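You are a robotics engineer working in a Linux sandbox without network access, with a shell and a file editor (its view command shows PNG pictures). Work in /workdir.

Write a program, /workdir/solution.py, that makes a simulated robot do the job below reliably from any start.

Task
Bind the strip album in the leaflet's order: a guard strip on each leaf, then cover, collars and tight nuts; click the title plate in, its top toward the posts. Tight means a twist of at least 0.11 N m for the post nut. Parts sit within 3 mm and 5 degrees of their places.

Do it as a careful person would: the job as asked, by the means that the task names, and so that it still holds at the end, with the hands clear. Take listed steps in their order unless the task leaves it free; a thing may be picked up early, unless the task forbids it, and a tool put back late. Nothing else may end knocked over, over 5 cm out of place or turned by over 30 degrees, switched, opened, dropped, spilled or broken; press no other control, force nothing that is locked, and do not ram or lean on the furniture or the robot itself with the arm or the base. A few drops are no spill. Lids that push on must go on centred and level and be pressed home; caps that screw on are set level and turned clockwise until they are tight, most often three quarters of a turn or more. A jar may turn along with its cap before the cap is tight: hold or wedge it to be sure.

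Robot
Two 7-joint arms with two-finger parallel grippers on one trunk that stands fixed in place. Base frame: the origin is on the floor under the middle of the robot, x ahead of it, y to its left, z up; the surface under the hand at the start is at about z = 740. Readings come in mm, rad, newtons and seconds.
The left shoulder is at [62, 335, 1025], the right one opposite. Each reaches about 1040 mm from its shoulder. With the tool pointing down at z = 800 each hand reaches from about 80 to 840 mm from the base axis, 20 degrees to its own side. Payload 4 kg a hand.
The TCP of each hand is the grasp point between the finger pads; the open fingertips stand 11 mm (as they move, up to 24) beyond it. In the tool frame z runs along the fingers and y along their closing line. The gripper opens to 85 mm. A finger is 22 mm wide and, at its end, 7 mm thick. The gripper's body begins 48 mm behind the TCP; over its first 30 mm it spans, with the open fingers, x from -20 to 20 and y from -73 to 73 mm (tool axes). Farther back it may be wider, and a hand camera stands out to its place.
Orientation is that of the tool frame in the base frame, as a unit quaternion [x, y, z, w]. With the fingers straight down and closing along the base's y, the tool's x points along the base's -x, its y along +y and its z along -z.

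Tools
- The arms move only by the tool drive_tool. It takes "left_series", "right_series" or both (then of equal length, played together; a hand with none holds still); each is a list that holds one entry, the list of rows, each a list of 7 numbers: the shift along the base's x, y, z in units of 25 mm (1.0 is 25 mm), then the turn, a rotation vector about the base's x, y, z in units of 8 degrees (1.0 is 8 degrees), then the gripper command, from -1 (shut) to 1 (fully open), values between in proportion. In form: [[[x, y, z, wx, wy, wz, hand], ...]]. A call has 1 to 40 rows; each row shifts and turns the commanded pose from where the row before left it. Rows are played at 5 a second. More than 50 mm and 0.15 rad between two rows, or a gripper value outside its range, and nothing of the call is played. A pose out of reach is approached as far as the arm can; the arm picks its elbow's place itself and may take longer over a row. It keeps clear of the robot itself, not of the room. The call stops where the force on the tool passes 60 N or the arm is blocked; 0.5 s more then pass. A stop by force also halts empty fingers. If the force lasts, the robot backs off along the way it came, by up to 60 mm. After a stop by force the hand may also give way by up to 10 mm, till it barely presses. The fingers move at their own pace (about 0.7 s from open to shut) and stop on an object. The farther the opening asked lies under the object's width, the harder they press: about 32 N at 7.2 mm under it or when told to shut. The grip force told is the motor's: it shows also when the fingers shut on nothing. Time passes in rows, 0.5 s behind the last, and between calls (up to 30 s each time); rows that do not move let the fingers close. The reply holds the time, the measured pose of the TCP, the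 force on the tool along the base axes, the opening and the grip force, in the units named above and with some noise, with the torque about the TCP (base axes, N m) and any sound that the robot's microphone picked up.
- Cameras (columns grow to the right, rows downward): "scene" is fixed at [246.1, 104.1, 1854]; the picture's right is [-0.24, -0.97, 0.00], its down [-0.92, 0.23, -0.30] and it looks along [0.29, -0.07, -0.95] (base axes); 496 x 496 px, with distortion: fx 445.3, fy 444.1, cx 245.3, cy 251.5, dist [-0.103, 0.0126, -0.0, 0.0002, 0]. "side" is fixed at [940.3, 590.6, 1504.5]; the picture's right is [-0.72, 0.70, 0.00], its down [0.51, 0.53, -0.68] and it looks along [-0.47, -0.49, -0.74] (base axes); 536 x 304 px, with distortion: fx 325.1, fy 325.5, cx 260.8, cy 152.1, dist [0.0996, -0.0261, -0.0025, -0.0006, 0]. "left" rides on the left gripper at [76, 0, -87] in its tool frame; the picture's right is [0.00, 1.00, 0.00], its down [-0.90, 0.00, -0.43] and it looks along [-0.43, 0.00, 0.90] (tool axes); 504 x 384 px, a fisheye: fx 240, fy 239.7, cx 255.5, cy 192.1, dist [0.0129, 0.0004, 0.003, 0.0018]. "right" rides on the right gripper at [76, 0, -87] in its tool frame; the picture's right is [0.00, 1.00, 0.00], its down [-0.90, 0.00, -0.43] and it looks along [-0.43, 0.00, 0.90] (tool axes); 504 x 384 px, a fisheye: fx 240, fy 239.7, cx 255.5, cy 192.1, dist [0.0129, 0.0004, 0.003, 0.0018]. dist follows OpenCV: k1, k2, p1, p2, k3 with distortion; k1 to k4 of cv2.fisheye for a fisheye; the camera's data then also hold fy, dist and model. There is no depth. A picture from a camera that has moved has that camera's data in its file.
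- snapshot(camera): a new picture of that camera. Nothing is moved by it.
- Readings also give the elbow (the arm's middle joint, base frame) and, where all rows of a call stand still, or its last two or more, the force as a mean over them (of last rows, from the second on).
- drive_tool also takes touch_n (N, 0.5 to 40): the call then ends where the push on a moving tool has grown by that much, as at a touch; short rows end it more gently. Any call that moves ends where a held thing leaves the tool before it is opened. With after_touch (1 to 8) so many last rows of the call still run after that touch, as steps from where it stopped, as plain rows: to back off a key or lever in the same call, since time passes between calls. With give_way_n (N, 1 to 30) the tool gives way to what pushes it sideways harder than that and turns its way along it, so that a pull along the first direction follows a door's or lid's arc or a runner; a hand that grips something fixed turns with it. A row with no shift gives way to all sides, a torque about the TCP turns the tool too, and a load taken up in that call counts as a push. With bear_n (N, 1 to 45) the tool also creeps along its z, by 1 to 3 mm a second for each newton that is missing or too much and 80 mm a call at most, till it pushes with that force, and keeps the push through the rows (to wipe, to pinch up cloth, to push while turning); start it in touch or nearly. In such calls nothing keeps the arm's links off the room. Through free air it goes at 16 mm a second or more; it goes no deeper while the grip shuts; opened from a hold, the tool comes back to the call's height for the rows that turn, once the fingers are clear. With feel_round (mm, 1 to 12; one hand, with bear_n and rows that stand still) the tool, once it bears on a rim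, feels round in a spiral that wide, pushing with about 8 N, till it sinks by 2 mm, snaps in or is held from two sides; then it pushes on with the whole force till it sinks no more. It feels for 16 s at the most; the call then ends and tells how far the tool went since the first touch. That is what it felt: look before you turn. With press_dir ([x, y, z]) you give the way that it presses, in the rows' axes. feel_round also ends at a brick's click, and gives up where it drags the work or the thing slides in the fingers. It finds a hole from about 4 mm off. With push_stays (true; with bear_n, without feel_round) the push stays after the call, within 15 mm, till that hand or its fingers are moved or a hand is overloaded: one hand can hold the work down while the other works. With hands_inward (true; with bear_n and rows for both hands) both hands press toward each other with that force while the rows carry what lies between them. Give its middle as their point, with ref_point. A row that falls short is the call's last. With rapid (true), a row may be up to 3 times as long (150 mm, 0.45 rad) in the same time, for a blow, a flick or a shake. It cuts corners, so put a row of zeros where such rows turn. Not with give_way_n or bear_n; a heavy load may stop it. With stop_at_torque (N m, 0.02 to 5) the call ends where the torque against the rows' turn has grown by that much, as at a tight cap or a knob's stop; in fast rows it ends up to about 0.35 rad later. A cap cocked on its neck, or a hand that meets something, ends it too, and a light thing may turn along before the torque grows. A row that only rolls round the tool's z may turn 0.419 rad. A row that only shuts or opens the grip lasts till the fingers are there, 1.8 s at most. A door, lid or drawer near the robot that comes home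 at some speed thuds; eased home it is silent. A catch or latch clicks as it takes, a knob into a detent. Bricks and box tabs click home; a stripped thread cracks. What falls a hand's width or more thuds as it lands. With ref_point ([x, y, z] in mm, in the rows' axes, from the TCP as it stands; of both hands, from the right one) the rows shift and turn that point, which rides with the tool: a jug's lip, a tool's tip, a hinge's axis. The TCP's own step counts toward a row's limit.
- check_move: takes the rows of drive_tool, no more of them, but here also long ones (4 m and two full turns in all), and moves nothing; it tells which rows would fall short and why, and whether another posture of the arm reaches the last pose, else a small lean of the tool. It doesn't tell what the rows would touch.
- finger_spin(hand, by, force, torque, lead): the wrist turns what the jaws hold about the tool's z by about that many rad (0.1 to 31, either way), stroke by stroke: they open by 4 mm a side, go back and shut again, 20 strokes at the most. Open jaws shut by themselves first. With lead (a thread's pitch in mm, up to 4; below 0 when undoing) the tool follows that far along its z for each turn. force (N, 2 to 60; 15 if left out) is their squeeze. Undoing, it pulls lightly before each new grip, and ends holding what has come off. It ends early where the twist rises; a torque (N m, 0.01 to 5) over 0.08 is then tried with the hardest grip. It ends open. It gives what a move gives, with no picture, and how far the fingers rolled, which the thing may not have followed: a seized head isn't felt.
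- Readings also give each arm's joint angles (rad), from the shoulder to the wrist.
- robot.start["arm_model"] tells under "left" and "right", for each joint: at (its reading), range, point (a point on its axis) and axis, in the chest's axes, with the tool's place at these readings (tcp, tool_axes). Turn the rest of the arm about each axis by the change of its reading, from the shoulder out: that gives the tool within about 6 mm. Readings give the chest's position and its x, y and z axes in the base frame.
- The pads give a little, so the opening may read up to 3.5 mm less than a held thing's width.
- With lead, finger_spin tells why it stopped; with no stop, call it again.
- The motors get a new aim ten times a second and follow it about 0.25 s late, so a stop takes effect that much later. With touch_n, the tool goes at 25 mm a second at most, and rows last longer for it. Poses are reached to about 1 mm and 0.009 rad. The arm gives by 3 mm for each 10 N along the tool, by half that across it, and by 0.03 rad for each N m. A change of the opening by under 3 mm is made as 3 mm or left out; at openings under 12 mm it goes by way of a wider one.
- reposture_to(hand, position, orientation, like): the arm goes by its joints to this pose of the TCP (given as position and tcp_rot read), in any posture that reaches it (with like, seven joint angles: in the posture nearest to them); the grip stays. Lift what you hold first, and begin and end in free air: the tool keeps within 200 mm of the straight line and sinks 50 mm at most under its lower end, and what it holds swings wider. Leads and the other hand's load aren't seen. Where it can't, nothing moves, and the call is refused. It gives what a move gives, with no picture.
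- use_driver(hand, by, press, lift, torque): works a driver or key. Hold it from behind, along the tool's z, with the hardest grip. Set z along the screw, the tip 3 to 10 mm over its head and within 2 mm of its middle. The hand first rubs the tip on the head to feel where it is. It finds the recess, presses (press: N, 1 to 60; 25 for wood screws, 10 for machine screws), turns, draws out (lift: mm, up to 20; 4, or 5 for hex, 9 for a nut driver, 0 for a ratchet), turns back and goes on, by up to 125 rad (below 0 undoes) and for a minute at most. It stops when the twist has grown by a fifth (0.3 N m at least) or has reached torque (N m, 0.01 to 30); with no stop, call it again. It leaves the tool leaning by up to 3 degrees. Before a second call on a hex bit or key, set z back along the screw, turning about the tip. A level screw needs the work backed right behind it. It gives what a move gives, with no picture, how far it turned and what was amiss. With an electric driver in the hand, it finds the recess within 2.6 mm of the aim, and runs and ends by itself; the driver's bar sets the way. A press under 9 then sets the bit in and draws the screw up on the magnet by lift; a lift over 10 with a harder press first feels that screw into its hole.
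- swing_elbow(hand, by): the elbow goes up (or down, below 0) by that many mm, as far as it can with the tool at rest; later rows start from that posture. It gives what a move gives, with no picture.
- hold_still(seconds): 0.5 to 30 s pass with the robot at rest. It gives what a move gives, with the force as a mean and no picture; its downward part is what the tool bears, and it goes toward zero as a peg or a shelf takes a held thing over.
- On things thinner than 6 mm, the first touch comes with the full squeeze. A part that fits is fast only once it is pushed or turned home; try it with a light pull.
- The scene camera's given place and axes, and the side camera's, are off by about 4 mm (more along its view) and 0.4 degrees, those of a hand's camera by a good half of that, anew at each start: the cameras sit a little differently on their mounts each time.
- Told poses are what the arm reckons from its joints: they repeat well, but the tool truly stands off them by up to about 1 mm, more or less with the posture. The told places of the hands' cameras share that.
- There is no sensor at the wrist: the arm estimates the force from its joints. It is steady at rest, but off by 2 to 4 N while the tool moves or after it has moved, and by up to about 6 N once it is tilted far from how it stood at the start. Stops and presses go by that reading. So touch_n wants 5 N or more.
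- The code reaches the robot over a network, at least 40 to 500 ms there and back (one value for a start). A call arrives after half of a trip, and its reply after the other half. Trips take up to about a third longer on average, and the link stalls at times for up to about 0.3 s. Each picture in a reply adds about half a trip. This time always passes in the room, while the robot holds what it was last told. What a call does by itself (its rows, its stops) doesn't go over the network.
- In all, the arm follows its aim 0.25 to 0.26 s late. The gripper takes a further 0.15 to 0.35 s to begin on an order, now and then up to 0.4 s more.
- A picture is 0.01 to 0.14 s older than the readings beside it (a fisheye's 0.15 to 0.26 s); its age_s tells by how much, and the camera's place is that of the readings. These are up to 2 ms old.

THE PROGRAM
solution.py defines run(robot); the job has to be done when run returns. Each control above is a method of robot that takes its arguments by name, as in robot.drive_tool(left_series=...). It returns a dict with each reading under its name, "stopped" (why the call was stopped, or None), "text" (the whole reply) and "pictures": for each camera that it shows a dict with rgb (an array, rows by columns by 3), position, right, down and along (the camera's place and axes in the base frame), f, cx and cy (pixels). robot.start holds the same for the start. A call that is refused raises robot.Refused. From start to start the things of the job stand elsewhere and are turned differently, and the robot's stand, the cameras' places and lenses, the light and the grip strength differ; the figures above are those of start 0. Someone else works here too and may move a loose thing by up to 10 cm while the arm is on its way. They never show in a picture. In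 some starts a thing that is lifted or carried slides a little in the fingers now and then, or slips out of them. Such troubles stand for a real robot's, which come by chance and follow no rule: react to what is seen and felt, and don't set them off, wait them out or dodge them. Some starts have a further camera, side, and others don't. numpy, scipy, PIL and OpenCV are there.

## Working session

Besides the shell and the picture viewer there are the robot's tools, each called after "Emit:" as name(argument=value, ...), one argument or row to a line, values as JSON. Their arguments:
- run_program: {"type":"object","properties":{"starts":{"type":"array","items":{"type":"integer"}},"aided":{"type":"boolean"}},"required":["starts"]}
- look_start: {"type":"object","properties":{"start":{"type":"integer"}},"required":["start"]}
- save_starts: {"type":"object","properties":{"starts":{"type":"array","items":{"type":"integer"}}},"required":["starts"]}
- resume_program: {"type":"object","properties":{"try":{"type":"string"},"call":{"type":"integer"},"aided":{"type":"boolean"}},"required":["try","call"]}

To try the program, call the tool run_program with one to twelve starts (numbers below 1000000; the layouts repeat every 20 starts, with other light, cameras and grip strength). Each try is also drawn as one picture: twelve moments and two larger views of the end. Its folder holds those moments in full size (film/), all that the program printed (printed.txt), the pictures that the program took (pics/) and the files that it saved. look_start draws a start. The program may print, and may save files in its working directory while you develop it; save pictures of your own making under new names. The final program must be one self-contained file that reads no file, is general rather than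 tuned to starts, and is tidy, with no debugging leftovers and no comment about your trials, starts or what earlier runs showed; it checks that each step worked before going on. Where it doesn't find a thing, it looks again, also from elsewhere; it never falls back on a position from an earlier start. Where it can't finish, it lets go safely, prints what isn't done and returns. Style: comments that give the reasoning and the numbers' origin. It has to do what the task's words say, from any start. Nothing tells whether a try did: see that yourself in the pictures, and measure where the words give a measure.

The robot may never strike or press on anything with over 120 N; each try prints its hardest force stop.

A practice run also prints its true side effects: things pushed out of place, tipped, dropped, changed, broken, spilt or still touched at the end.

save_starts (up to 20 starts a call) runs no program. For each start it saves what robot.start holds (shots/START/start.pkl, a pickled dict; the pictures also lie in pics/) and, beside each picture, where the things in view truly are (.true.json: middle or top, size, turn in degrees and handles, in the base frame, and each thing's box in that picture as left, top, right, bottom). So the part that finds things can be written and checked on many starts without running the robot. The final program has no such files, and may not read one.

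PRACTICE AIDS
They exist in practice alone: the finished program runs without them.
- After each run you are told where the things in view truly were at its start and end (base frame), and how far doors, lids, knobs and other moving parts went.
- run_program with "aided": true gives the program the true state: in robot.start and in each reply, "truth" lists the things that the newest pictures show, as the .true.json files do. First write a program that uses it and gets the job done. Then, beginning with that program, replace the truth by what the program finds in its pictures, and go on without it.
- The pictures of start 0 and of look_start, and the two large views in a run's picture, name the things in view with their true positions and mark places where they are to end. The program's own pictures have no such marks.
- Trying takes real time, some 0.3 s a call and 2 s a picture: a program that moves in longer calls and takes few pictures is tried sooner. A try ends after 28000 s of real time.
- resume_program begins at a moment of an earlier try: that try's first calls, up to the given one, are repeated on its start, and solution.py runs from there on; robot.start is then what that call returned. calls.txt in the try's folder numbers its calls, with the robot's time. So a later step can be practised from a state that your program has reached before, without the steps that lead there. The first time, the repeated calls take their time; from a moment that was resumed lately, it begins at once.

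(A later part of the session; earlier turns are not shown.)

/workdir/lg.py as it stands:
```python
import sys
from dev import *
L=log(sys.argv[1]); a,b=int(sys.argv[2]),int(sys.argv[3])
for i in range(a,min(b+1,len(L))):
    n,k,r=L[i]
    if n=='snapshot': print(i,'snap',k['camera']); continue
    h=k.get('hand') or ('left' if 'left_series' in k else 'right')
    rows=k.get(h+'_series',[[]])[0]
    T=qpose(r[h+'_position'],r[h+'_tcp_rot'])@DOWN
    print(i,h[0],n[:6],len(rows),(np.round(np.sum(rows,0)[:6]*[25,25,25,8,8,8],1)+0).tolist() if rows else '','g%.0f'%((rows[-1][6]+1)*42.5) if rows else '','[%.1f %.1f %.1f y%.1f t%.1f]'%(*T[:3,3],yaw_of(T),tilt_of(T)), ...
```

Emit:
run_program(
  starts=[148,172,116,171,19,1,4,7,10,18,14,17],
  aided=true,
)

```text
start 148: the program ran to its end; ended at 1363 s after 735 calls; force stops 0; side effects: none; picture: runs/021_start148/film.png
truly, at the start (base frame, mm): album back board middle [566.0, 11.0, 773.0], turned -19.0 degrees; yellow album leaf middle [600.0, -134.0, 753.0], turned -79.0 degrees; guard strip middle [421.0, 395.0, 752.0], turned -82.0 degrees; blue album leaf middle [495.0, 198.0, 753.0], turned -93.0 degrees; guard strip middle [466.0, 401.0, 752.0], turned -82.0 degrees; red album leaf middle [514.0, -151.0, 753.0], turned -79.0 degrees; guard strip middle [510.0, 407.0, 752.0], turned -82.0 degrees; green album leaf middle [669.0, 190.0, 753.0], turned -93.0 degrees; guard strip middle [555.0, 414.0, 752.0], turned -82.0 degrees; orange album leaf middle [429.0, -168.0, 753.0], turned -79.0 degrees; guard strip middle [600.0, 420.0, 752.0], turned -82.0 degrees; purple album leaf middle [582.0, 194.0, 753.0], turned -93.0 degrees; guard strip middle [644.0, 426.0, 752.0],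 turned -82.0 degrees; album cover middle [772.0, -294.0, 753.0], turned -99.0 degrees; post collar middle [582.0, 100.0, 743.0], turned 121.0 degrees; post collar middle [415.0, 4.0, 743.0], turned -52.0 degrees
truly, at the end (base frame, mm): album back board middle [567.0, 9.0, 773.0], turned -24.0 degrees; yellow album leaf middle [567.0, 9.0, 751.0], turned -24.0 degrees; guard strip middle [575.0, 26.0, 770.0], turned -24.0 degrees; blue album leaf middle [567.0, 8.0, 757.0], turned -25.0 degrees; guard strip middle [575.0, 27.0, 776.0], turned -24.0 degrees; red album leaf middle [567.0, 9.0, 763.0], turned -25.0 degrees; guard strip middle [575.0, 26.0, 758.0], turned -25.0 degrees; green album leaf middle [567.0, 8.0, 769.0], turned -24.0 degrees; guard strip middle [575.0, 27.0, 782.0], turned -24.0 degrees; orange album leaf middle [567.0, 8.0, 775.0], turned -24.0 degrees; guard strip middle [575.0, 26.0, 764.0], turned -24.0 degrees; purple album leaf middle [567.0, 9.0, 781.0], turned -24.0 degrees; guard strip middle [575.0, 27.0, 752.0], turned -24.0 degrees; album cover middle [567.0, 8.0, 788.0], turned -24.0 degrees; post collar middle [620.0, 6.0, 794.0], turned 59.0 degrees; post collar middle [530.0, 47.0, 794.0], turned -112.0 degrees
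DONE

start 172: the program ran to its end; ended at 326 s after 147 calls; force stops 0; side effects: none; picture: runs/021_start172/film.png
truly, at the start (base frame, mm): album back board middle [697.0, -25.0, 773.0], turned -72.0 degrees; yellow album leaf middle [690.0, -203.0, 753.0], turned -86.0 degrees; guard strip middle [554.0, 379.0, 752.0], turned -104.0 degrees; blue album leaf middle [543.0, 165.0, 753.0], turned -90.0 degrees; guard strip middle [598.0, 368.0, 752.0], turned -104.0 degrees; red album leaf middle [603.0, -209.0, 753.0], turned -86.0 degrees; guard strip middle [641.0, 357.0, 752.0], turned -104.0 degrees; green album leaf middle [717.0, 165.0, 753.0], turned -90.0 degrees; guard strip middle [685.0, 346.0, 752.0], turned -104.0 degrees; orange album leaf middle [516.0, -214.0, 753.0], turned -86.0 degrees; guard strip middle [729.0, 335.0, 752.0], turned -104.0 degrees; purple album leaf middle [630.0, 165.0, 753.0], turned -90.0 degrees; guard strip middle [772.0, 325.0, 752.0], turned -104.0 degrees; album cover middle [788.0, -379.0, 753.0], turned -81.0 degrees; post collar middle [783.0, 164.0, 743.0], turned -177.0 degrees; post collar middle [467.0, 61.0, 743.0], turned -139.0 degrees
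truly, at the end (base frame, mm): album back board middle [608.0, -54.0, 773.0], turned -67.0 degrees; yellow album leaf middle [549.0, -63.0, 743.0], turned -67.0 degrees; guard strip middle [554.0, 379.0, 752.0], turned -104.0 degrees; blue album leaf middle [543.0, 165.0, 753.0], turned -90.0 degrees; guard strip middle [598.0, 368.0, 752.0], turned -104.0 degrees; red album leaf middle [603.0, -209.0, 753.0], turned -86.0 degrees; guard strip middle [641.0, 357.0, 752.0], turned -104.0 degrees; green album leaf middle [717.0, 165.0, 753.0], turned -90.0 degrees; guard strip middle [685.0, 346.0, 752.0], turned -104.0 degrees; orange album leaf middle [516.0, -214.0, 753.0], turned -86.0 degrees; guard strip middle [729.0, 335.0, 752.0], turned -104.0 degrees; purple album leaf middle [630.0, 165.0, 753.0], turned -90.0 degrees; guard strip middle [772.0, 325.0, 752.0], turned -104.0 degrees; album cover middle [788.0, -379.0, 753.0], turned -81.0 degrees; post collar middle [783.0, 164.0, 743.0], turned -177.0 degrees; post collar middle [467.0, 61.0, 743.0], turned -139.0 degrees
Once more: the yellow leaf is not in the fingers.
Once more: the yellow leaf is not in the fingers.
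Once more: the yellow leaf is not in the fingers.
Once more: the yellow leaf is not in the fingers.
Once more: the yellow leaf is not in the fingers.
Once more: the yellow leaf is not in the fingers.
Once more: the yellow leaf is not in the fingers.
Once more: the yellow leaf is not in the fingers.
Once more: the yellow leaf is not in the fingers.
Once more: the yellow leaf is not in the fingers.
Once more: the yellow leaf is not in the fingers.
Stopped: the yellow leaf is not in the fingers. Not done: yellow leaf, guard strip, blue leaf, guard strip, red leaf, guard strip, green leaf, guard strip, orange leaf, guard strip, purple leaf, guard strip, cover, title plate, collar, collar, nut, nut.

start 116: the program ran to its end; ended at 1355 s after 746 calls; force stops 0; side effects: none; picture: runs/021_start116/film.png
truly, at the start (base frame, mm): album back board middle [578.0, -69.0, 773.0], turned -97.0 degrees; yellow album leaf middle [675.0, -266.0, 753.0], turned -99.0 degrees; guard strip middle [437.0, 287.0, 752.0], turned -87.0 degrees; blue album leaf middle [464.0, 100.0, 753.0], turned -90.0 degrees; guard strip middle [481.0, 289.0, 752.0], turned -87.0 degrees; red album leaf middle [589.0, -253.0, 753.0], turned -99.0 degrees; guard strip middle [526.0, 291.0, 752.0], turned -87.0 degrees; green album leaf middle [638.0, 99.0, 753.0], turned -90.0 degrees; guard strip middle [571.0, 294.0, 752.0], turned -87.0 degrees; orange album leaf middle [503.0, -240.0, 753.0], turned -99.0 degrees; guard strip middle [616.0, 296.0, 752.0], turned -87.0 degrees; purple album leaf middle [551.0, 100.0, 753.0], turned -90.0 degrees; guard strip middle [661.0, 298.0, 752.0], turned -87.0 degrees; album cover middle [614.0, -459.0, 753.0], turned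 -102.0 degrees; post collar middle [504.0, -110.0, 743.0], turned 1.0 degrees; post collar middle [420.0, -163.0, 743.0], turned -19.0 degrees
truly, at the end (base frame, mm): album back board middle [575.0, -66.0, 773.0], turned -102.0 degrees; yellow album leaf middle [575.0, -66.0, 751.0], turned -102.0 degrees; guard strip middle [595.0, -70.0, 776.0], turned -101.0 degrees; blue album leaf middle [576.0, -66.0, 757.0], turned -101.0 degrees; guard strip middle [595.0, -69.0, 770.0], turned -101.0 degrees; red album leaf middle [575.0, -66.0, 763.0], turned -101.0 degrees; guard strip middle [595.0, -69.0, 758.0], turned -102.0 degrees; green album leaf middle [575.0, -65.0, 769.0], turned -101.0 degrees; guard strip middle [595.0, -70.0, 752.0], turned -102.0 degrees; orange album leaf middle [575.0, -66.0, 775.0], turned -101.0 degrees; guard strip middle [595.0, -70.0, 764.0], turned -101.0 degrees; purple album leaf middle [576.0, -66.0, 781.0], turned -101.0 degrees; guard strip middle [595.0, -70.0, 782.0], turned -101.0 degrees; album cover middle [575.0, -66.0, 788.0], turned -101.0 degrees; post collar middle [605.0, -21.0, 794.0], turned -31.0 degrees; post collar middle [585.0, -119.0, 794.0], turned -60.0 degrees
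DONE

start 171: the program ran to its end; ended at 1415 s after 759 calls; force stops 0; side effects: none; picture: runs/021_start171/film.png
truly, at the start (base frame, mm): album back board middle [403.0, 18.0, 773.0], turned 92.0 degrees; yellow album leaf middle [616.0, -152.0, 753.0], turned -90.0 degrees; guard strip middle [466.0, 400.0, 752.0], turned -94.0 degrees; blue album leaf middle [440.0, 229.0, 753.0], turned -93.0 degrees; guard strip middle [511.0, 397.0, 752.0], turned -94.0 degrees; red album leaf middle [529.0, -152.0, 753.0], turned -90.0 degrees; guard strip middle [556.0, 394.0, 752.0], turned -94.0 degrees; green album leaf middle [614.0, 220.0, 753.0], turned -93.0 degrees; guard strip middle [601.0, 391.0, 752.0], turned -94.0 degrees; orange album leaf middle [442.0, -153.0, 753.0], turned -90.0 degrees; guard strip middle [646.0, 388.0, 752.0], turned -94.0 degrees; purple album leaf middle [527.0, 224.0, 753.0], turned -93.0 degrees; guard strip middle [691.0, 385.0, 752.0], turned -94.0 degrees; album cover middle [466.0, -360.0, 753.0], turned -104.0 degrees; post collar middle [537.0, 90.0, 743.0], turned 97.0 degrees; post collar middle [615.0, 80.0, 743.0], turned -99.0 degrees
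truly, at the end (base frame, mm): album back board middle [396.0, 6.0, 773.0], turned 68.0 degrees; yellow album leaf middle [396.0, 5.0, 751.0], turned 68.0 degrees; guard strip middle [378.0, 12.0, 752.0], turned -112.0 degrees; blue album leaf middle [396.0, 5.0, 757.0], turned 68.0 degrees; guard strip middle [377.0, 13.0, 758.0], turned -112.0 degrees; red album leaf middle [396.0, 6.0, 763.0], turned 68.0 degrees; guard strip middle [378.0, 12.0, 770.0], turned -112.0 degrees; green album leaf middle [395.0, 5.0, 769.0], turned 68.0 degrees; guard strip middle [377.0, 13.0, 764.0], turned -112.0 degrees; orange album leaf middle [395.0, 5.0, 775.0], turned 68.0 degrees; guard strip middle [377.0, 13.0, 776.0], turned -112.0 degrees; purple album leaf middle [395.0, 6.0, 781.0], turned 68.0 degrees; guard strip middle [377.0, 13.0, 782.0], turned -112.0 degrees; album cover middle [396.0, 6.0, 788.0], turned 68.0 degrees; post collar middle [359.0, -33.0, 794.0], turned -56.0 degrees; post collar middle [396.0, 60.0, 794.0], turned -117.0 degrees
DONE

start 19: the program ran to its end; ended at 1456 s after 751 calls; force stops 0; side effects: none; picture: runs/021_start19/film.png
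truly, at the start (base frame, mm): album back board middle [475.0, -78.0, 773.0], turned -39.0 degrees; yellow album leaf middle [597.0, -267.0, 753.0], turned -92.0 degrees; guard strip middle [360.0, 315.0, 752.0], turned -91.0 degrees; blue album leaf middle [330.0, 123.0, 753.0], turned -97.0 degrees; guard strip middle [405.0, 314.0, 752.0], turned -91.0 degrees; red album leaf middle [510.0, -263.0, 753.0], turned -92.0 degrees; guard strip middle [450.0, 313.0, 752.0], turned -91.0 degrees; green album leaf middle [503.0, 103.0, 753.0], turned -97.0 degrees; guard strip middle [495.0, 313.0, 752.0], turned -91.0 degrees; orange album leaf middle [423.0, -259.0, 753.0], turned -92.0 degrees; guard strip middle [540.0, 312.0, 752.0], turned -91.0 degrees; purple album leaf middle [416.0, 113.0, 753.0], turned -97.0 degrees; guard strip middle [585.0, 311.0, 752.0], turned -91.0 degrees; album cover middle [557.0, -448.0, 753.0], turned -123.0 degrees; post collar middle [317.0, -108.0, 743.0], turned -24.0 degrees; post collar middle [305.0, -21.0, 743.0], turned 32.0 degrees
truly, at the end (base frame, mm): album back board middle [507.0, -52.0, 773.0], turned -95.0 degrees; yellow album leaf middle [507.0, -51.0, 751.0], turned -95.0 degrees; guard strip middle [527.0, -53.0, 782.0], turned -95.0 degrees; blue album leaf middle [507.0, -51.0, 757.0], turned -95.0 degrees; guard strip middle [527.0, -53.0, 770.0], turned -94.0 degrees; red album leaf middle [507.0, -52.0, 763.0], turned -95.0 degrees; guard strip middle [527.0, -53.0, 758.0], turned -95.0 degrees; green album leaf middle [507.0, -51.0, 769.0], turned -94.0 degrees; guard strip middle [527.0, -53.0, 764.0], turned -95.0 degrees; orange album leaf middle [507.0, -51.0, 775.0], turned -94.0 degrees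; guard strip middle [527.0, -53.0, 752.0], turned -95.0 degrees; purple album leaf middle [507.0, -52.0, 781.0], turned -95.0 degrees; guard strip middle [527.0, -53.0, 776.0], turned -94.0 degrees; album cover middle [507.0, -52.0, 788.0], turned -95.0 degrees; post collar middle [532.0, -4.0, 794.0], turned -70.0 degrees; post collar middle [523.0, -103.0, 794.0], turned -8.0 degrees
DONE

start 1: the program ran to its end; ended at 1418 s after 724 calls; force stops 0; side effects: none; picture: runs/021_start1/film.png
truly, at the start (base frame, mm): album back board middle [490.0, -70.0, 773.0], turned -119.0 degrees; yellow album leaf middle [684.0, -258.0, 753.0], turned -89.0 degrees; guard strip middle [449.0, 303.0, 752.0], turned -90.0 degrees; blue album leaf middle [502.0, 124.0, 753.0], turned -104.0 degrees; guard strip middle [494.0, 303.0, 752.0], turned -90.0 degrees; red album leaf middle [597.0, -261.0, 753.0], turned -89.0 degrees; guard strip middle [539.0, 303.0, 752.0], turned -90.0 degrees; green album leaf middle [671.0, 83.0, 753.0], turned -104.0 degrees; guard strip middle [584.0, 303.0, 752.0], turned -90.0 degrees; orange album leaf middle [510.0, -263.0, 753.0], turned -89.0 degrees; guard strip middle [629.0, 303.0, 752.0], turned -90.0 degrees; purple album leaf middle [586.0, 103.0, 753.0], turned -104.0 degrees; guard strip middle [674.0, 303.0, 752.0], turned -90.0 degrees; album cover middle [498.0, -459.0, 753.0], turned -105.0 degrees; post collar middle [353.0, 279.0, 743.0], turned -127.0 degrees; post collar middle [639.0, -25.0, 743.0], turned -99.0 degrees
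truly, at the end (base frame, mm): album back board middle [488.0, -75.0, 773.0], turned -125.0 degrees; yellow album leaf middle [488.0, -75.0, 751.0], turned -125.0 degrees; guard strip middle [505.0, -86.0, 752.0], turned -125.0 degrees; blue album leaf middle [488.0, -74.0, 757.0], turned -125.0 degrees; guard strip middle [504.0, -86.0, 758.0], turned -125.0 degrees; red album leaf middle [488.0, -74.0, 763.0], turned -125.0 degrees; guard strip middle [505.0, -85.0, 764.0], turned -125.0 degrees; green album leaf middle [488.0, -75.0, 769.0], turned -125.0 degrees; guard strip middle [504.0, -86.0, 770.0], turned -125.0 degrees; orange album leaf middle [488.0, -75.0, 775.0], turned -125.0 degrees; guard strip middle [504.0, -86.0, 776.0], turned -125.0 degrees; purple album leaf middle [488.0, -75.0, 781.0], turned -125.0 degrees; guard strip middle [505.0, -86.0, 782.0], turned -125.0 degrees; album cover middle [488.0, -75.0, 788.0], turned -125.0 degrees; post collar middle [477.0, -127.0, 794.0], turned 168.0 degrees; title plate middle [481.0, -70.0, 792.0], turned -125.0 degrees
DONE

start 4: the program ran to its end; ended at 1784 s after 762 calls; force stops 0; side effects: none; picture: runs/021_start4/film.png
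truly, at the start (base frame, mm): album back board middle [534.0, 25.0, 773.0], turned -105.0 degrees; yellow album leaf middle [513.0, -155.0, 753.0], turned -98.0 degrees; guard strip middle [370.0, 399.0, 752.0], turned -90.0 degrees; blue album leaf middle [393.0, 205.0, 753.0], turned -87.0 degrees; guard strip middle [415.0, 399.0, 752.0], turned -90.0 degrees; red album leaf middle [427.0, -142.0, 753.0], turned -98.0 degrees; guard strip middle [460.0, 399.0, 752.0], turned -90.0 degrees; green album leaf middle [567.0, 214.0, 753.0], turned -87.0 degrees; guard strip middle [505.0, 399.0, 752.0], turned -90.0 degrees; orange album leaf middle [341.0, -129.0, 753.0], turned -98.0 degrees; guard strip middle [550.0, 399.0, 752.0], turned -90.0 degrees; purple album leaf middle [480.0, 209.0, 753.0], turned -87.0 degrees; guard strip middle [595.0, 400.0, 752.0], turned -90.0 degrees; album cover middle [642.0, -377.0, 753.0], turned -114.0 degrees; post collar middle [624.0, 33.0, 743.0], turned 175.0 degrees; post collar middle [374.0, 47.0, 743.0], turned 146.0 degrees
truly, at the end (base frame, mm): album back board middle [531.0, 24.0, 773.0], turned -106.0 degrees; yellow album leaf middle [531.0, 24.0, 751.0], turned -106.0 degrees; guard strip middle [550.0, 19.0, 764.0], turned -106.0 degrees; blue album leaf middle [531.0, 24.0, 757.0], turned -106.0 degrees; guard strip middle [550.0, 19.0, 758.0], turned -106.0 degrees; red album leaf middle [531.0, 24.0, 763.0], turned -106.0 degrees; guard strip middle [550.0, 20.0, 770.0], turned -106.0 degrees; green album leaf middle [531.0, 24.0, 769.0], turned -106.0 degrees; guard strip middle [550.0, 19.0, 782.0], turned -106.0 degrees; orange album leaf middle [531.0, 24.0, 775.0], turned -106.0 degrees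; guard strip middle [550.0, 19.0, 752.0], turned -106.0 degrees; purple album leaf middle [532.0, 24.0, 781.0], turned -106.0 degrees; guard strip middle [551.0, 19.0, 776.0], turned -106.0 degrees; album cover middle [464.0, 43.0, 743.0], turned -105.0 degrees; post collar middle [624.0, 33.0, 743.0], turned 175.0 degrees; post collar middle [374.0, 47.0, 743.0], turned 146.0 degrees
Once more: the cover is not in the fingers.
Once more: no cover is to be seen within reach.
Once more: no cover is to be seen within reach.
Once more: no cover is to be seen within reach.
Once more: no cover is to be seen within reach.
Once more: no cover is to be seen within reach.
Once more: no cover is to be seen within reach.
Once more: no cover is to be seen within reach.
Once more: no cover is to be seen within reach.
Once more: no cover is to be seen within reach.
Once more: no cover is to be seen within reach.
Stopped: no cover is to be seen within reach. Not done: cover, title plate, collar, collar, nut, nut.

start 7: the program ran to its end; ended at 1301 s after 756 calls; force stops 0; side effects: none; picture: runs/021_start7/film.png
truly, at the start (base frame, mm): album back board middle [488.0, 12.0, 773.0], turned -86.0 degrees; yellow album leaf middle [571.0, -163.0, 753.0], turned -85.0 degrees; guard strip middle [405.0, 367.0, 752.0], turned -76.0 degrees; blue album leaf middle [336.0, 187.0, 753.0], turned -82.0 degrees; guard strip middle [448.0, 378.0, 752.0], turned -76.0 degrees; red album leaf middle [484.0, -170.0, 753.0], turned -85.0 degrees; guard strip middle [492.0, 388.0, 752.0], turned -76.0 degrees; green album leaf middle [508.0, 211.0, 753.0], turned -82.0 degrees; guard strip middle [536.0, 399.0, 752.0], turned -76.0 degrees; orange album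 leaf middle [398.0, -178.0, 753.0], turned -85.0 degrees; guard strip middle [579.0, 410.0, 752.0], turned -76.0 degrees; purple album leaf middle [422.0, 199.0, 753.0], turned -82.0 degrees; guard strip middle [623.0, 420.0, 752.0], turned -76.0 degrees; album cover middle [566.0, -357.0, 753.0], turned -62.0 degrees; post collar middle [568.0, 77.0, 743.0], turned -11.0 degrees; post collar middle [398.0, 25.0, 743.0], turned 30.0 degrees
truly, at the end (base frame, mm): album back board middle [489.0, 4.0, 773.0], turned -92.0 degrees; yellow album leaf middle [489.0, 3.0, 751.0], turned -92.0 degrees; guard strip middle [509.0, 3.0, 782.0], turned -92.0 degrees; blue album leaf middle [490.0, 3.0, 757.0], turned -92.0 degrees; guard strip middle [509.0, 2.0, 776.0], turned -92.0 degrees; red album leaf middle [489.0, 3.0, 763.0], turned -92.0 degrees; guard strip middle [509.0, 2.0, 758.0], turned -92.0 degrees; green album leaf middle [489.0, 3.0, 769.0], turned -92.0 degrees; guard strip middle [509.0, 3.0, 752.0], turned -92.0 degrees; orange album leaf middle [489.0, 3.0, 775.0], turned -92.0 degrees; guard strip middle [509.0, 2.0, 770.0], turned -92.0 degrees; purple album leaf middle [490.0, 3.0, 781.0], turned -92.0 degrees; guard strip middle [510.0, 2.0, 764.0], turned -92.0 degrees; album cover middle [490.0, 3.0, 788.0], turned -92.0 degrees; post collar middle [508.0, -47.0, 794.0], turned 4.0 degrees; post collar middle [511.0, 53.0, 794.0], turned 67.0 degrees
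Once more: the collar is not in the fingers.
DONE

start 10: the program ran to its end; ended at 1861 s after 949 calls; force stops 0; side effects: none; picture: runs/021_start10/film.png
truly, at the start (base frame, mm): album back board middle [455.0, 30.0, 773.0], turned -90.0 degrees; yellow album leaf middle [506.0, -139.0, 753.0], turned -81.0 degrees; guard strip middle [251.0, 414.0, 752.0], turned -89.0 degrees; blue album leaf middle [290.0, 225.0, 753.0], turned -99.0 degrees; guard strip middle [296.0, 414.0, 752.0], turned -89.0 degrees; red album leaf middle [420.0, -152.0, 753.0], turned -81.0 degrees; guard strip middle [341.0, 415.0, 752.0], turned -89.0 degrees; green album leaf middle [462.0, 197.0, 753.0], turned -99.0 degrees; guard strip middle [386.0, 416.0, 752.0], turned -89.0 degrees; orange album leaf middle [334.0, -165.0, 753.0], turned -81.0 degrees; guard strip middle [431.0, 417.0, 752.0], turned -89.0 degrees; purple album leaf middle [376.0, 211.0, 753.0], turned -99.0 degrees; guard strip middle [476.0, 418.0, 752.0], turned -89.0 degrees; album cover middle [470.0, -349.0, 753.0], turned -107.0 degrees; post collar middle [307.0, -12.0, 743.0], turned -109.0 degrees; post collar middle [263.0, -175.0, 743.0], turned 111.0 degrees
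truly, at the end (base frame, mm): album back board middle [453.0, 19.0, 773.0], turned -92.0 degrees; yellow album leaf middle [453.0, 20.0, 751.0], turned -92.0 degrees; guard strip middle [473.0, 19.0, 782.0], turned -92.0 degrees; blue album leaf middle [454.0, 20.0, 757.0], turned -92.0 degrees; guard strip middle [473.0, 19.0, 758.0], turned -92.0 degrees; red album leaf middle [454.0, 19.0, 763.0], turned -92.0 degrees; guard strip middle [473.0, 19.0, 764.0], turned -92.0 degrees; green album leaf middle [453.0, 20.0, 769.0], turned -92.0 degrees; guard strip middle [473.0, 19.0, 752.0], turned -92.0 degrees; orange album leaf middle [453.0, 19.0, 775.0], turned -92.0 degrees; guard strip middle [473.0, 19.0, 770.0], turned -92.0 degrees; purple album leaf middle [453.0, 20.0, 781.0], turned -92.0 degrees; guard strip middle [472.0, 19.0, 776.0], turned -92.0 degrees; album cover middle [429.0, 19.0, 788.0], turned -93.0 degrees; post collar middle [447.0, -32.0, 794.0], turned -170.0 degrees; title plate middle [420.0, 20.0, 792.0], turned -93.0 degrees
Once more: the cover is not in the fingers.
Once more: the title plate stays on the rim of its recess.
Once more: the nut is not in its place.
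Once more: the nut is not in the fingers.
Once more: the nut is not in its place.
Once more: something is in the way of the nut.
Once more: no nut is to be seen within reach.
Once more: no nut is to be seen within reach.
Once more: no nut is to be seen within reach.
Once more: no nut is to be seen within reach.
Once more: no nut is to be seen within reach.
Once more: no nut is to be seen within reach.
Once more: no nut is to be seen within reach.
Stopped: no nut is to be seen within reach. Not done: nut, nut.

start 18: the program ran to its end; ended at 336 s after 167 calls; force stops 0; side effects: none; picture: runs/021_start18/film.png
truly, at the start (base frame, mm): album back board middle [410.0, -41.0, 773.0], turned -170.0 degrees; yellow album leaf middle [597.0, -263.0, 753.0], turned -96.0 degrees; guard strip middle [456.0, 262.0, 752.0], turned -81.0 degrees; blue album leaf middle [370.0, 104.0, 753.0], turned -93.0 degrees; guard strip middle [500.0, 270.0, 752.0], turned -81.0 degrees; red album leaf middle [511.0, -254.0, 753.0], turned -96.0 degrees; guard strip middle [545.0, 277.0, 752.0], turned -81.0 degrees; green album leaf middle [544.0, 94.0, 753.0], turned -93.0 degrees; guard strip middle [589.0, 284.0, 752.0], turned -81.0 degrees; orange album leaf middle [424.0, -245.0, 753.0], turned -96.0 degrees; guard strip middle [633.0, 291.0, 752.0], turned -81.0 degrees; purple album leaf middle [457.0, 99.0, 753.0], turned -93.0 degrees; guard strip middle [678.0, 299.0, 752.0], turned -81.0 degrees; album cover middle [482.0, -425.0, 753.0], turned -65.0 degrees; post collar middle [405.0, -124.0, 743.0], turned 20.0 degrees; post collar middle [298.0, 32.0, 743.0], turned -132.0 degrees
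truly, at the end (base frame, mm): album back board middle [410.0, -41.0, 773.0], turned -170.0 degrees; yellow album leaf middle [410.0, -41.0, 751.0], turned -170.0 degrees; guard strip middle [456.0, 262.0, 752.0], turned -81.0 degrees; blue album leaf middle [400.0, 107.0, 753.0], turned -95.0 degrees; guard strip middle [414.0, -60.0, 752.0], turned -170.0 degrees; red album leaf middle [511.0, -254.0, 753.0], turned -96.0 degrees; guard strip middle [545.0, 277.0, 752.0], turned -81.0 degrees; green album leaf middle [544.0, 95.0, 753.0], turned -93.0 degrees; guard strip middle [589.0, 284.0, 752.0], turned -81.0 degrees; orange album leaf middle [424.0, -245.0, 753.0], turned -96.0 degrees; guard strip middle [633.0, 291.0, 752.0], turned -81.0 degrees; purple album leaf middle [461.0, 102.0, 753.0], turned -94.0 degrees; guard strip middle [678.0, 299.0, 752.0], turned -81.0 degrees; album cover middle [482.0, -425.0, 753.0], turned -65.0 degrees; post collar middle [405.0, -124.0, 743.0], turned 20.0 degrees; post collar middle [298.0, 32.0, 743.0], turned -132.0 degrees
Once more: the blue leaf is not in the fingers.
Once more: the blue leaf is not in the fingers.
Once more: the blue leaf is not in the fingers.
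Once more: the blue leaf is not in the fingers.
Once more: something is in the way of the blue leaf.
Once more: something is in the way of the blue leaf.
Once more: something is in the way of the blue leaf.
Once more: the blue leaf is not in the fingers.
Once more: something is in the way of the blue leaf.
Once more: something is in the way of the blue leaf.
Once more: something is in the way of the blue leaf.
Stopped: something is in the way of the blue leaf. Not done: blue leaf, guard strip, red leaf, guard strip, green leaf, guard strip, orange leaf, guard strip, purple leaf, guard strip, cover, title plate, collar, collar, nut, nut.

start 14: the program ran to its end; ended at 420 s after 212 calls; force stops 0; side effects: none; picture: runs/021_start14/film.png
truly, at the start (base frame, mm): album back board middle [526.0, 11.0, 773.0], turned -152.0 degrees; yellow album leaf middle [567.0, -155.0, 753.0], turned -90.0 degrees; guard strip middle [424.0, 415.0, 752.0], turned -92.0 degrees; blue album leaf middle [398.0, 214.0, 753.0], turned -87.0 degrees; guard strip middle [469.0, 413.0, 752.0], turned -92.0 degrees; red album leaf middle [480.0, -155.0, 753.0], turned -90.0 degrees; guard strip middle [514.0, 411.0, 752.0], turned -92.0 degrees; green album leaf middle [572.0, 222.0, 753.0], turned -87.0 degrees; guard strip middle [559.0, 409.0, 752.0], turned -92.0 degrees; orange album leaf middle [393.0, -155.0, 753.0], turned -90.0 degrees; guard strip middle [604.0, 407.0, 752.0], turned -92.0 degrees; purple album leaf middle [485.0, 218.0, 753.0], turned -87.0 degrees; guard strip middle [649.0, 405.0, 752.0], turned -92.0 degrees; album cover middle [487.0, -375.0, 753.0], turned -115.0 degrees; post collar middle [605.0, -267.0, 743.0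], turned -36.0 degrees; post collar middle [401.0, 42.0, 743.0], turned 10.0 degrees
truly, at the end (base frame, mm): album back board middle [524.0, 10.0, 773.0], turned -152.0 degrees; yellow album leaf middle [525.0, 10.0, 751.0], turned -152.0 degrees; guard strip middle [534.0, -7.0, 752.0], turned 28.0 degrees; blue album leaf middle [525.0, 11.0, 757.0], turned -152.0 degrees; guard strip middle [469.0, 413.0, 752.0], turned -92.0 degrees; red album leaf middle [555.0, -37.0, 748.0], turned -152.0 degrees; guard strip middle [534.0, -7.0, 758.0], turned 28.0 degrees; green album leaf middle [572.0, 222.0, 753.0], turned -87.0 degrees; guard strip middle [559.0, 409.0, 752.0], turned -92.0 degrees; orange album leaf middle [393.0, -155.0, 753.0], turned -90.0 degrees; guard strip middle [604.0, 407.0, 752.0], turned -92.0 degrees; purple album leaf middle [485.0, 218.0, 753.0], turned -87.0 degrees; guard strip middle [649.0, 405.0, 752.0], turned -92.0 degrees; album cover middle [487.0, -375.0, 753.0], turned -115.0 degrees; post collar middle [605.0, -267.0, 743.0], turned -36.0 degrees; post collar middle [401.0, 42.0, 743.0], turned 10.0 degrees
Once more: the red leaf is not in the fingers.
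Once more: something is in the way of the red leaf.
Once more: something is in the way of the red leaf.
Once more: something is in the way of the red leaf.
Once more: something is in the way of the red leaf.
Once more: something is in the way of the red leaf.
Once more: something is in the way of the red leaf.
Once more: something is in the way of the red leaf.
Once more: something is in the way of the red leaf.
Once more: something is in the way of the red leaf.
Once more: something is in the way of the red leaf.
Stopped: something is in the way of the red leaf. Not done: red leaf, guard strip, green leaf, guard strip, orange leaf, guard strip, purple leaf, guard strip, cover, title plate, collar, collar, nut, nut.

start 17: the program ran to its end; ended at 1490 s after 607 calls; force stops 0; side effects: none; picture: runs/021_start17/film.png
truly, at the start (base frame, mm): album back board middle [594.0, -69.0, 773.0], turned -97.0 degrees; yellow album leaf middle [611.0, -262.0, 753.0], turned -82.0 degrees; guard strip middle [515.0, 319.0, 752.0], turned -95.0 degrees; blue album leaf middle [495.0, 130.0, 753.0], turned -90.0 degrees; guard strip middle [560.0, 315.0, 752.0], turned -95.0 degrees; red album leaf middle [525.0, -274.0, 753.0], turned -82.0 degrees; guard strip middle [605.0, 311.0, 752.0], turned -95.0 degrees; green album leaf middle [669.0, 129.0, 753.0], turned -90.0 degrees; guard strip middle [649.0, 308.0, 752.0], turned -95.0 degrees; orange album leaf middle [439.0, -286.0, 753.0], turned -82.0 degrees; guard strip middle [694.0, 304.0, 752.0], turned -95.0 degrees; purple album leaf middle [582.0, 130.0, 753.0], turned -90.0 degrees; guard strip middle [739.0, 300.0, 752.0], turned -95.0 degrees; album cover middle [664.0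, -443.0, 753.0], turned -72.0 degrees; post collar middle [454.0, -74.0, 743.0], turned 50.0 degrees; post collar middle [688.0, -312.0, 743.0], turned 58.0 degrees
truly, at the end (base frame, mm): album back board middle [592.0, -72.0, 773.0], turned -99.0 degrees; yellow album leaf middle [591.0, -72.0, 751.0], turned -98.0 degrees; guard strip middle [612.0, -75.0, 752.0], turned 82.0 degrees; blue album leaf middle [592.0, -72.0, 757.0], turned -98.0 degrees; guard strip middle [611.0, -75.0, 758.0], turned 82.0 degrees; red album leaf middle [592.0, -72.0, 763.0], turned -99.0 degrees; guard strip middle [612.0, -75.0, 764.0], turned 81.0 degrees; green album leaf middle [592.0, -72.0, 769.0], turned -98.0 degrees; guard strip middle [611.0, -75.0, 770.0], turned 81.0 degrees; orange album leaf middle [592.0, -72.0, 775.0], turned -99.0 degrees; guard strip middle [612.0, -75.0, 776.0], turned 81.0 degrees; purple album leaf middle [596.0, -72.0, 798.0], turned -99.0 degrees; guard strip middle [739.0, 300.0, 752.0], turned -95.0 degrees; album cover middle [664.0, -443.0, 753.0], turned -72.0 degrees; post collar middle [454.0, -74.0, 743.0], turned 50.0 degrees; post collar middle [688.0, -312.0, 743.0], turned 58.0 degrees
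Once more: the purple leaf is not in the fingers.
Once more: no purple leaf is to be seen within reach.
Once more: no purple leaf is to be seen within reach.
Once more: no purple leaf is to be seen within reach.
Once more: no purple leaf is to be seen within reach.
Once more: no purple leaf is to be seen within reach.
Once more: no purple leaf is to be seen within reach.
Once more: no purple leaf is to be seen within reach.
Once more: no purple leaf is to be seen within reach.
Once more: no purple leaf is to be seen within reach.
Once more: no purple leaf is to be seen within reach.
Stopped: no purple leaf is to be seen within reach. Not done: purple leaf, guard strip, cover, title plate, collar, collar, nut, nut.
```

```bash
cd /workdir; grep -v "^[0-9]* [0-9]*s mount" runs/021_start172/dev.txt | cut -c1-200 | sed -n 14,75p
```

```text
18 77s   measure back board [695.2 -22.6 738.0 y-71.3 t0.3] 0.82 273
18 77s   measure cover [695.8 -22.5 749.7 y-71.5 t6.3] 0.55 252
24 93s   measure back board [694.9 -22.5 738.3 y-71.4 t0.1] 0.86 273
24 93s calibrate right [696.9 -23.9 740.0 y-71.5 t0.0] 0.85 [1.3 2.3 -1.6 -0.1 -0.0 0.1]
25 98s   astray right [-1.1  1.1 -0.1  0.1  0.2  0. ]
34 120s   measure back board [695.8 -26.5 737.9 y-71.6 t0.2] 0.9 272
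34 120s calibrate left [697.0 -24.2 740.0 y-71.9 t0.0] 0.84 [1.3 -1.0 -2.8 -0.0 0.1 0.4]
34 120s   plan left [697.0 -24.2 760.6 y108.1 t0.0] 0.6
36 127s   measure back board [696.7 -23.9 738.9 y-72.0 t0.7] 0.9 274
36 127s   plan left [696.8 -23.9 760.4 y108.0 t0.0] -0.4
38 130s   measure back board [697.3 -24.5 740.0 y-72.0 t0.1] 0.89 270
38 130s   agree [697.3 -24.5 739.9 y-72.0 t0.0] 0.8
38 130s   plan left [697.3 -24.5 760.5 y108.0 t0.0] -0.4
40 134s   feel left [0.5 0.4 0.8 -0.1 -0.1 -0.1] False
41 136s   grip left back board 60.1 [-0.5 0.0 -21.4 -0.0 -0.0 -180.0]
41 136s set down back board [663.3 -16.9 761.4 y108.0 t0.0]
43 146s   feel left [0.2 0.1 0.5 -0.1 -0.1 -0.2] False
47 150s   measure back board [663.2 -17.2 740.0 y-72.4 t0.0] 0.85 273
47 150s   track [-0.0 -0.2 -0.0 0.0 0.0 -0.2] posts [0.0 0.0 0.0 0.0 0.0 -0.0] 0.84 297
47 150s == yellow leaf 0
47 150s   plan right [686.0 -204.0 766.5 y-85.5 t0.0] 0.9
50 160s   measure yellow leaf [689.9 -202.7 749.5 y-86.2 t0.2] 1.0 289
50 160s   plan right [689.9 -202.6 766.2 y-86.2 t0.0] -0.1
52 163s   measure yellow leaf [689.5 -202.9 749.5 y-86.1 t0.5] 0.97 285
52 163s   agree [689.5 -202.8 749.5 y-86.1 t0.0] 0.5
52 163s   plan right [689.5 -202.8 766.0 y-86.1 t0.0] -0.1
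54 167s   feel right [-0.0 -0.2 0.4 -0.1 0.1 -0.1] False
55 169s   grip right yellow leaf 55.9 [0.1 0.0 -16.9 0.0 0.0 0.0]
56 172s TROUBLE the yellow leaf is not in the fingers
56 172s == yellow leaf 0
57 174s   plan right [582.3 -42.3 766.5 y-72.3 t0.0] 0.6
59 176s   measure yellow leaf [602.6 -28.2 740.3 y-72.3 t1.0] 0.99 289
59 176s   plan left [602.6 -28.0 759.7 y107.6 t0.0] 30.8
62 187s   measure yellow leaf [602.3 -28.2 740.0 y-72.8 t1.2] 1.0 285
62 187s   agree [602.3 -28.2 739.9 y-72.9 t0.0] 0.3
62 187s   plan left [602.3 -28.2 759.7 y107.1 t0.0] 29.8
64 190s   feel left [-0.1 -1.7 3.5 -0.6 -0.2 0.5] False
65 192s TROUBLE the yellow leaf is not in the fingers
65 192s == yellow leaf 0
66 194s   plan left [606.6 -28.4 766.5 y107.1 t0.0] 5.6
68 197s   measure yellow leaf [598.5 -30.3 739.9 y-72.5 t2.3] 1.0 289
68 197s   plan left [598.6 -30.4 759.7 y107.5 t0.0] 35.8
70 200s   measure yellow leaf [598.9 -30.1 739.3 y-72.5 t0.8] 0.99 285
70 200s   agree [598.9 -30.2 739.7 y-72.5 t0.0] 0.4
70 200s   plan left [598.9 -30.2 759.7 y107.5 t0.0] 35.8
72 203s   feel left [0.3 -1.8 3.7 -0.3 0.0 0.1] False
73 205s TROUBLE the yellow leaf is not in the fingers
73 205s == yellow leaf 0
74 207s   plan left [602.9 -31.2 766.5 y107.6 t0.0] 11.6
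76 209s   measure yellow leaf [591.8 -33.9 739.7 y-72.7 t2.0] 1.0 289
76 209s   plan left [591.9 -34.0 759.7 y107.3 t0.0] 17.5
78 212s   measure yellow leaf [592.0 -33.9 739.6 y-72.6 t1.0] 1.0 285
78 212s   agree [592.0 -34.0 739.7 y-72.7 t0.0] 0.2
78 212s   plan left [592.0 -34.0 759.7 y107.3 t0.0] 17.9
80 216s   feel left [-0.1 -1.6 3.2 -0.6 0.0 -0.0] False
81 218s TROUBLE the yellow leaf is not in the fingers
81 218s == yellow leaf 0
82 220s   plan left [597.0 -34.5 766.5 y107.4 t0.0] 17.7
84 222s   measure yellow leaf [587.1 -36.8 739.9 y-72.8 t1.7] 1.0 289
84 222s   plan left [587.2 -36.8 759.7 y107.2 t0.0] 5.7
86 225s   measure yellow leaf [587.4 -36.5 739.2 y-72.8 t0.8] 1.0 285
86 225s   agree [587.5 -36.6 739.7 y-72.8 t0.0] 0.3
```

```bash
cd /workdir && python lg.py 021_start172 40 85 | cut -c1-220
```

```text
40 l drive_ 7 [0.0, -0.2, -21.8, -0.1, 0.0, 0.1] g73 [696.8 -24.2 761.3 y107.8 t0.1] [-0.6, 0.7, 0.6] 0.03 gap 73.3 0.1    
41 l drive_ 2 [0.0, 0.0, 0.0, 0.0, 0.0, 0.0] g52 [697.5 -24.3 761.0 y108.0 t0.1] [-1.4, 1.9, 1.7] 0.04 gap 60.1 34.3    
42 l drive_ 9 [-34.0, 7.7, 76.4, 0.0, 0.0, 0.0] g52 [663.5 -16.6 837.2 y107.8 t0.1] [0.2, 0.7, -0.5] -0.05 gap 60.1 34.3    
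43 l drive_ 27 [-0.1, -0.1, -75.6, 0.0, 0.0, 0.1] g52 [663.2 -16.7 761.9 y107.8 t0.1] [-1.0, 0.3, 0.2] 0.09 gap 60.1 33.9    
44 l drive_ 2 [0.0, 0.0, 0.0, 0.0, 0.0, 0.0] g73 [663.3 -16.8 762.2 y107.8 t0.1] [-0.9, 0.3, 1.4] 0.08 gap 73.3 0.1    
45 l drive_ 4 [0.0, 0.0, 88.6, 0.0, 0.0, 0.0] g73 [663.4 -16.5 850.4 y107.8 t0.1] [-0.6, 0.1, 1.4] 0.09 gap 73.3 0.1    
46 l drive_ 2 [0.0, -0.4, 14.9, 0.0, 0.0, -0.1] g85 [662.8 -17.4 865.5 y107.8 t0.1] [0.2, 0.2, 0.9] 0.06 gap 85.3 0.1    
47 snap left
48 l drive_ 20 [-363.2, 537.2, 84.8, 0.0, 0.0, 72.2] g85 [300.0 520.0 950.7 y-179.8 t0.4] [0.0, 0.2, 2.0] 0.04 gap 85.3 0.1    
49 r drive_ 17 [388.8, 281.2, -100.0, 0.0, -0.1, 94.5] g69 [688.4 -238.9 850.7 y-85.7 t0.4] [-3.2, 1.7, 1.0] 0.04 gap 69.2 0.1    
50 snap right
51 r drive_ 6 [1.3, 36.3, -42.1, 0.1, 0.1, -0.6] g69 [689.5 -203.1 808.1 y-86.2 t0.3] [-1.7, 1.1, -0.8] 0.08 gap 69.2 0.0    
52 snap right
53 r drive_ 2 [-0.3, 0.0, -20.2, 0.0, -0.1, 0.1] g69 [689.3 -203.1 788.7 y-85.7 t0.1] [-3.3, 1.5, -0.8] 0.09 gap 69.2 0.0    
54 r drive_ 7 [0.1, 0.1, -22.2, 0.0, 0.0, -0.1] g69 [689.3 -202.8 766.4 y-86.2 t0.1] [-1.2, 3.0, 0.9] 0.19 gap 69.2 0.0    
55 r drive_ 2 [0.0, 0.0, 0.0, 0.0, 0.0, 0.0] g48 [689.3 -202.8 766.4 y-86.2 t0.1] [-1.2, 3.1, 0.6] 0.19 gap 55.9 33.7    
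56 r drive_ 14 [-107.3, 160.0, 68.4, 0.0, 0.0, 13.6] g48 [582.3 -42.2 834.5 y-72.3 t0.1] [-1.5, 2.8, 1.0] 0.12 gap 48.9 0.6 stopped in row 13 (right hand): the held thing left the tool; the commanded pose is now the meas
57 r drive_ 2 [0.0, 0.0, 0.0, 0.0, 0.0, 0.0] g69 [582.3 -42.2 834.6 y-72.4 t0.1] [-1.3, 2.7, 1.0] 0.13 gap 69.7 0.1    
58 r drive_ 6 [10.7, -33.4, 15.5, 0.1, 0.1, 0.0] g69 [593.1 -75.4 850.2 y-72.3 t0.1] [-2.8, 0.6, -0.2] -0.02 gap 69.7 0.1    
59 snap right
60 r drive_ 19 [-293.0, -444.5, 99.9, 0.0, 0.0, -107.7] g69 [300.4 -519.1 949.8 y-179.9 t0.4] [-0.6, 0.2, -0.6] 0.03 gap 69.7 0.0    
61 l drive_ 21 [302.6, -548.0, -148.6, 0.1, 0.0, -72.5] g69 [602.8 -27.9 802.1 y107.8 t0.4] [-0.8, 0.7, 0.2] 0.02 gap 69.2 0.0    
62 snap left
63 l drive_ 2 [-0.4, -0.2, -20.2, 0.1, -0.1, -0.6] g69 [602.9 -27.8 781.4 y107.4 t0.4] [0.5, 0.9, 1.0] -0.06 gap 69.2 0.2    
64 l drive_ 7 [-0.2, -0.1, -21.9, 0.1, -0.1, -0.1] g69 [604.0 -27.8 763.2 y107.6 t0.6] [-0.6, 2.4, 7.9] 0.12 gap 69.9 1.8    
65 l drive_ 2 [0.0, 0.0, 0.0, 0.0, 0.0, 0.0] g48 [606.3 -28.6 768.2 y107.1 t0.9] [0.4, 2.6, 11.3] 0.0 gap 48.9 2.6    
66 l drive_ 2 [0.0, 0.0, 0.0, 0.0, 0.0, 0.0] g69 [606.1 -28.5 768.3 y107.1 t0.9] [-0.8, 1.1, 0.7] -0.03 gap 68.9 0.1    
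67 l drive_ 8 [-6.0, 33.2, 90.3, 0.0, 0.0, 0.0] g69 [596.8 5.0 850.3 y107.1 t0.1] [-0.1, 0.8, -0.1] -0.01 gap 68.9 0.1    
68 snap left
69 l drive_ 7 [2.1, -35.4, -48.4, 0.0, 0.0, 0.5] g69 [599.1 -30.2 801.2 y107.7 t0.2] [-0.2, 1.0, 0.3] 0.05 gap 68.9 0.0    
70 snap left
71 l drive_ 2 [0.2, 0.1, -19.8, 0.0, 0.1, -0.1] g69 [598.5 -30.3 781.6 y107.7 t0.2] [-1.6, 0.6, 1.7] -0.17 gap 68.9 0.1    
72 l drive_ 7 [0.1, 0.0, -22.0, 0.0, 0.1, -0.1] g69 [600.6 -29.4 763.4 y107.6 t0.3] [-1.3, 2.2, 7.3] 0.01 gap 69.7 2.2    
73 l drive_ 2 [0.0, 0.0, 0.0, 0.0, 0.0, 0.0] g48 [602.5 -31.0 768.5 y107.6 t0.7] [0.8, 2.6, 12.2] 0.05 gap 48.4 2.9    
74 l drive_ 2 [0.0, 0.0, 0.0, 0.0, 0.0, 0.0] g69 [602.3 -31.2 768.7 y107.5 t0.9] [-0.6, 1.3, 0.6] -0.02 gap 69.7 0.1    
75 l drive_ 8 [-6.6, 32.4, 90.3, 0.0, 0.0, 0.1] g69 [592.1 2.3 849.8 y107.5 t0.2] [-0.3, 0.6, -0.3] 0.06 gap 69.7 0.0    
76 snap left
77 l drive_ 7 [-0.4, -36.2, -48.3, -0.1, 0.0, -0.3] g69 [592.0 -33.6 800.9 y107.2 t0.1] [-1.2, -0.8, -0.1] -0.09 gap 69.7 0.1    
78 snap left
79 l drive_ 2 [0.1, -0.1, -19.7, 0.0, 0.0, 0.1] g69 [592.4 -33.9 781.8 y107.2 t0.1] [-0.9, 0.9, 1.2] 0.04 gap 69.7 0.1    
80 l drive_ 7 [-0.1, 0.0, -22.0, 0.0, 0.0, 0.0] g69 [593.6 -33.6 762.9 y107.3 t0.6] [-1.1, 2.0, 7.2] 0.09 gap 70.5 2.2    
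81 l drive_ 2 [0.0, 0.0, 0.0, 0.0, 0.0, 0.0] g48 [596.6 -34.7 768.3 y107.4 t1.0] [1.0, 2.0, 12.5] -0.03 gap 49.1 3.2    
82 l drive_ 2 [0.0, 0.0, 0.0, 0.0, 0.0, 0.0] g69 [596.6 -34.7 768.3 y107.2 t1.2] [-0.3, 0.9, 1.5] 0.09 gap 69.7 0.1    
83 l drive_ 8 [-5.5, 32.8, 90.3, 0.0, 0.0, 0.1] g69 [586.9 -1.0 849.7 y107.2 t0.2] [-0.7, -0.4, 1.6] -0.03 gap 69.7 0.0    
84 snap left
85 l drive_ 7 [0.6, -35.7, -48.2, 0.1, 0.0, -0.2] g69 [587.2 -36.8 801.1 y107.2 t0.2] [-0.7, -0.1, 0.7] 0.07 gap 69.7 0.1    
```

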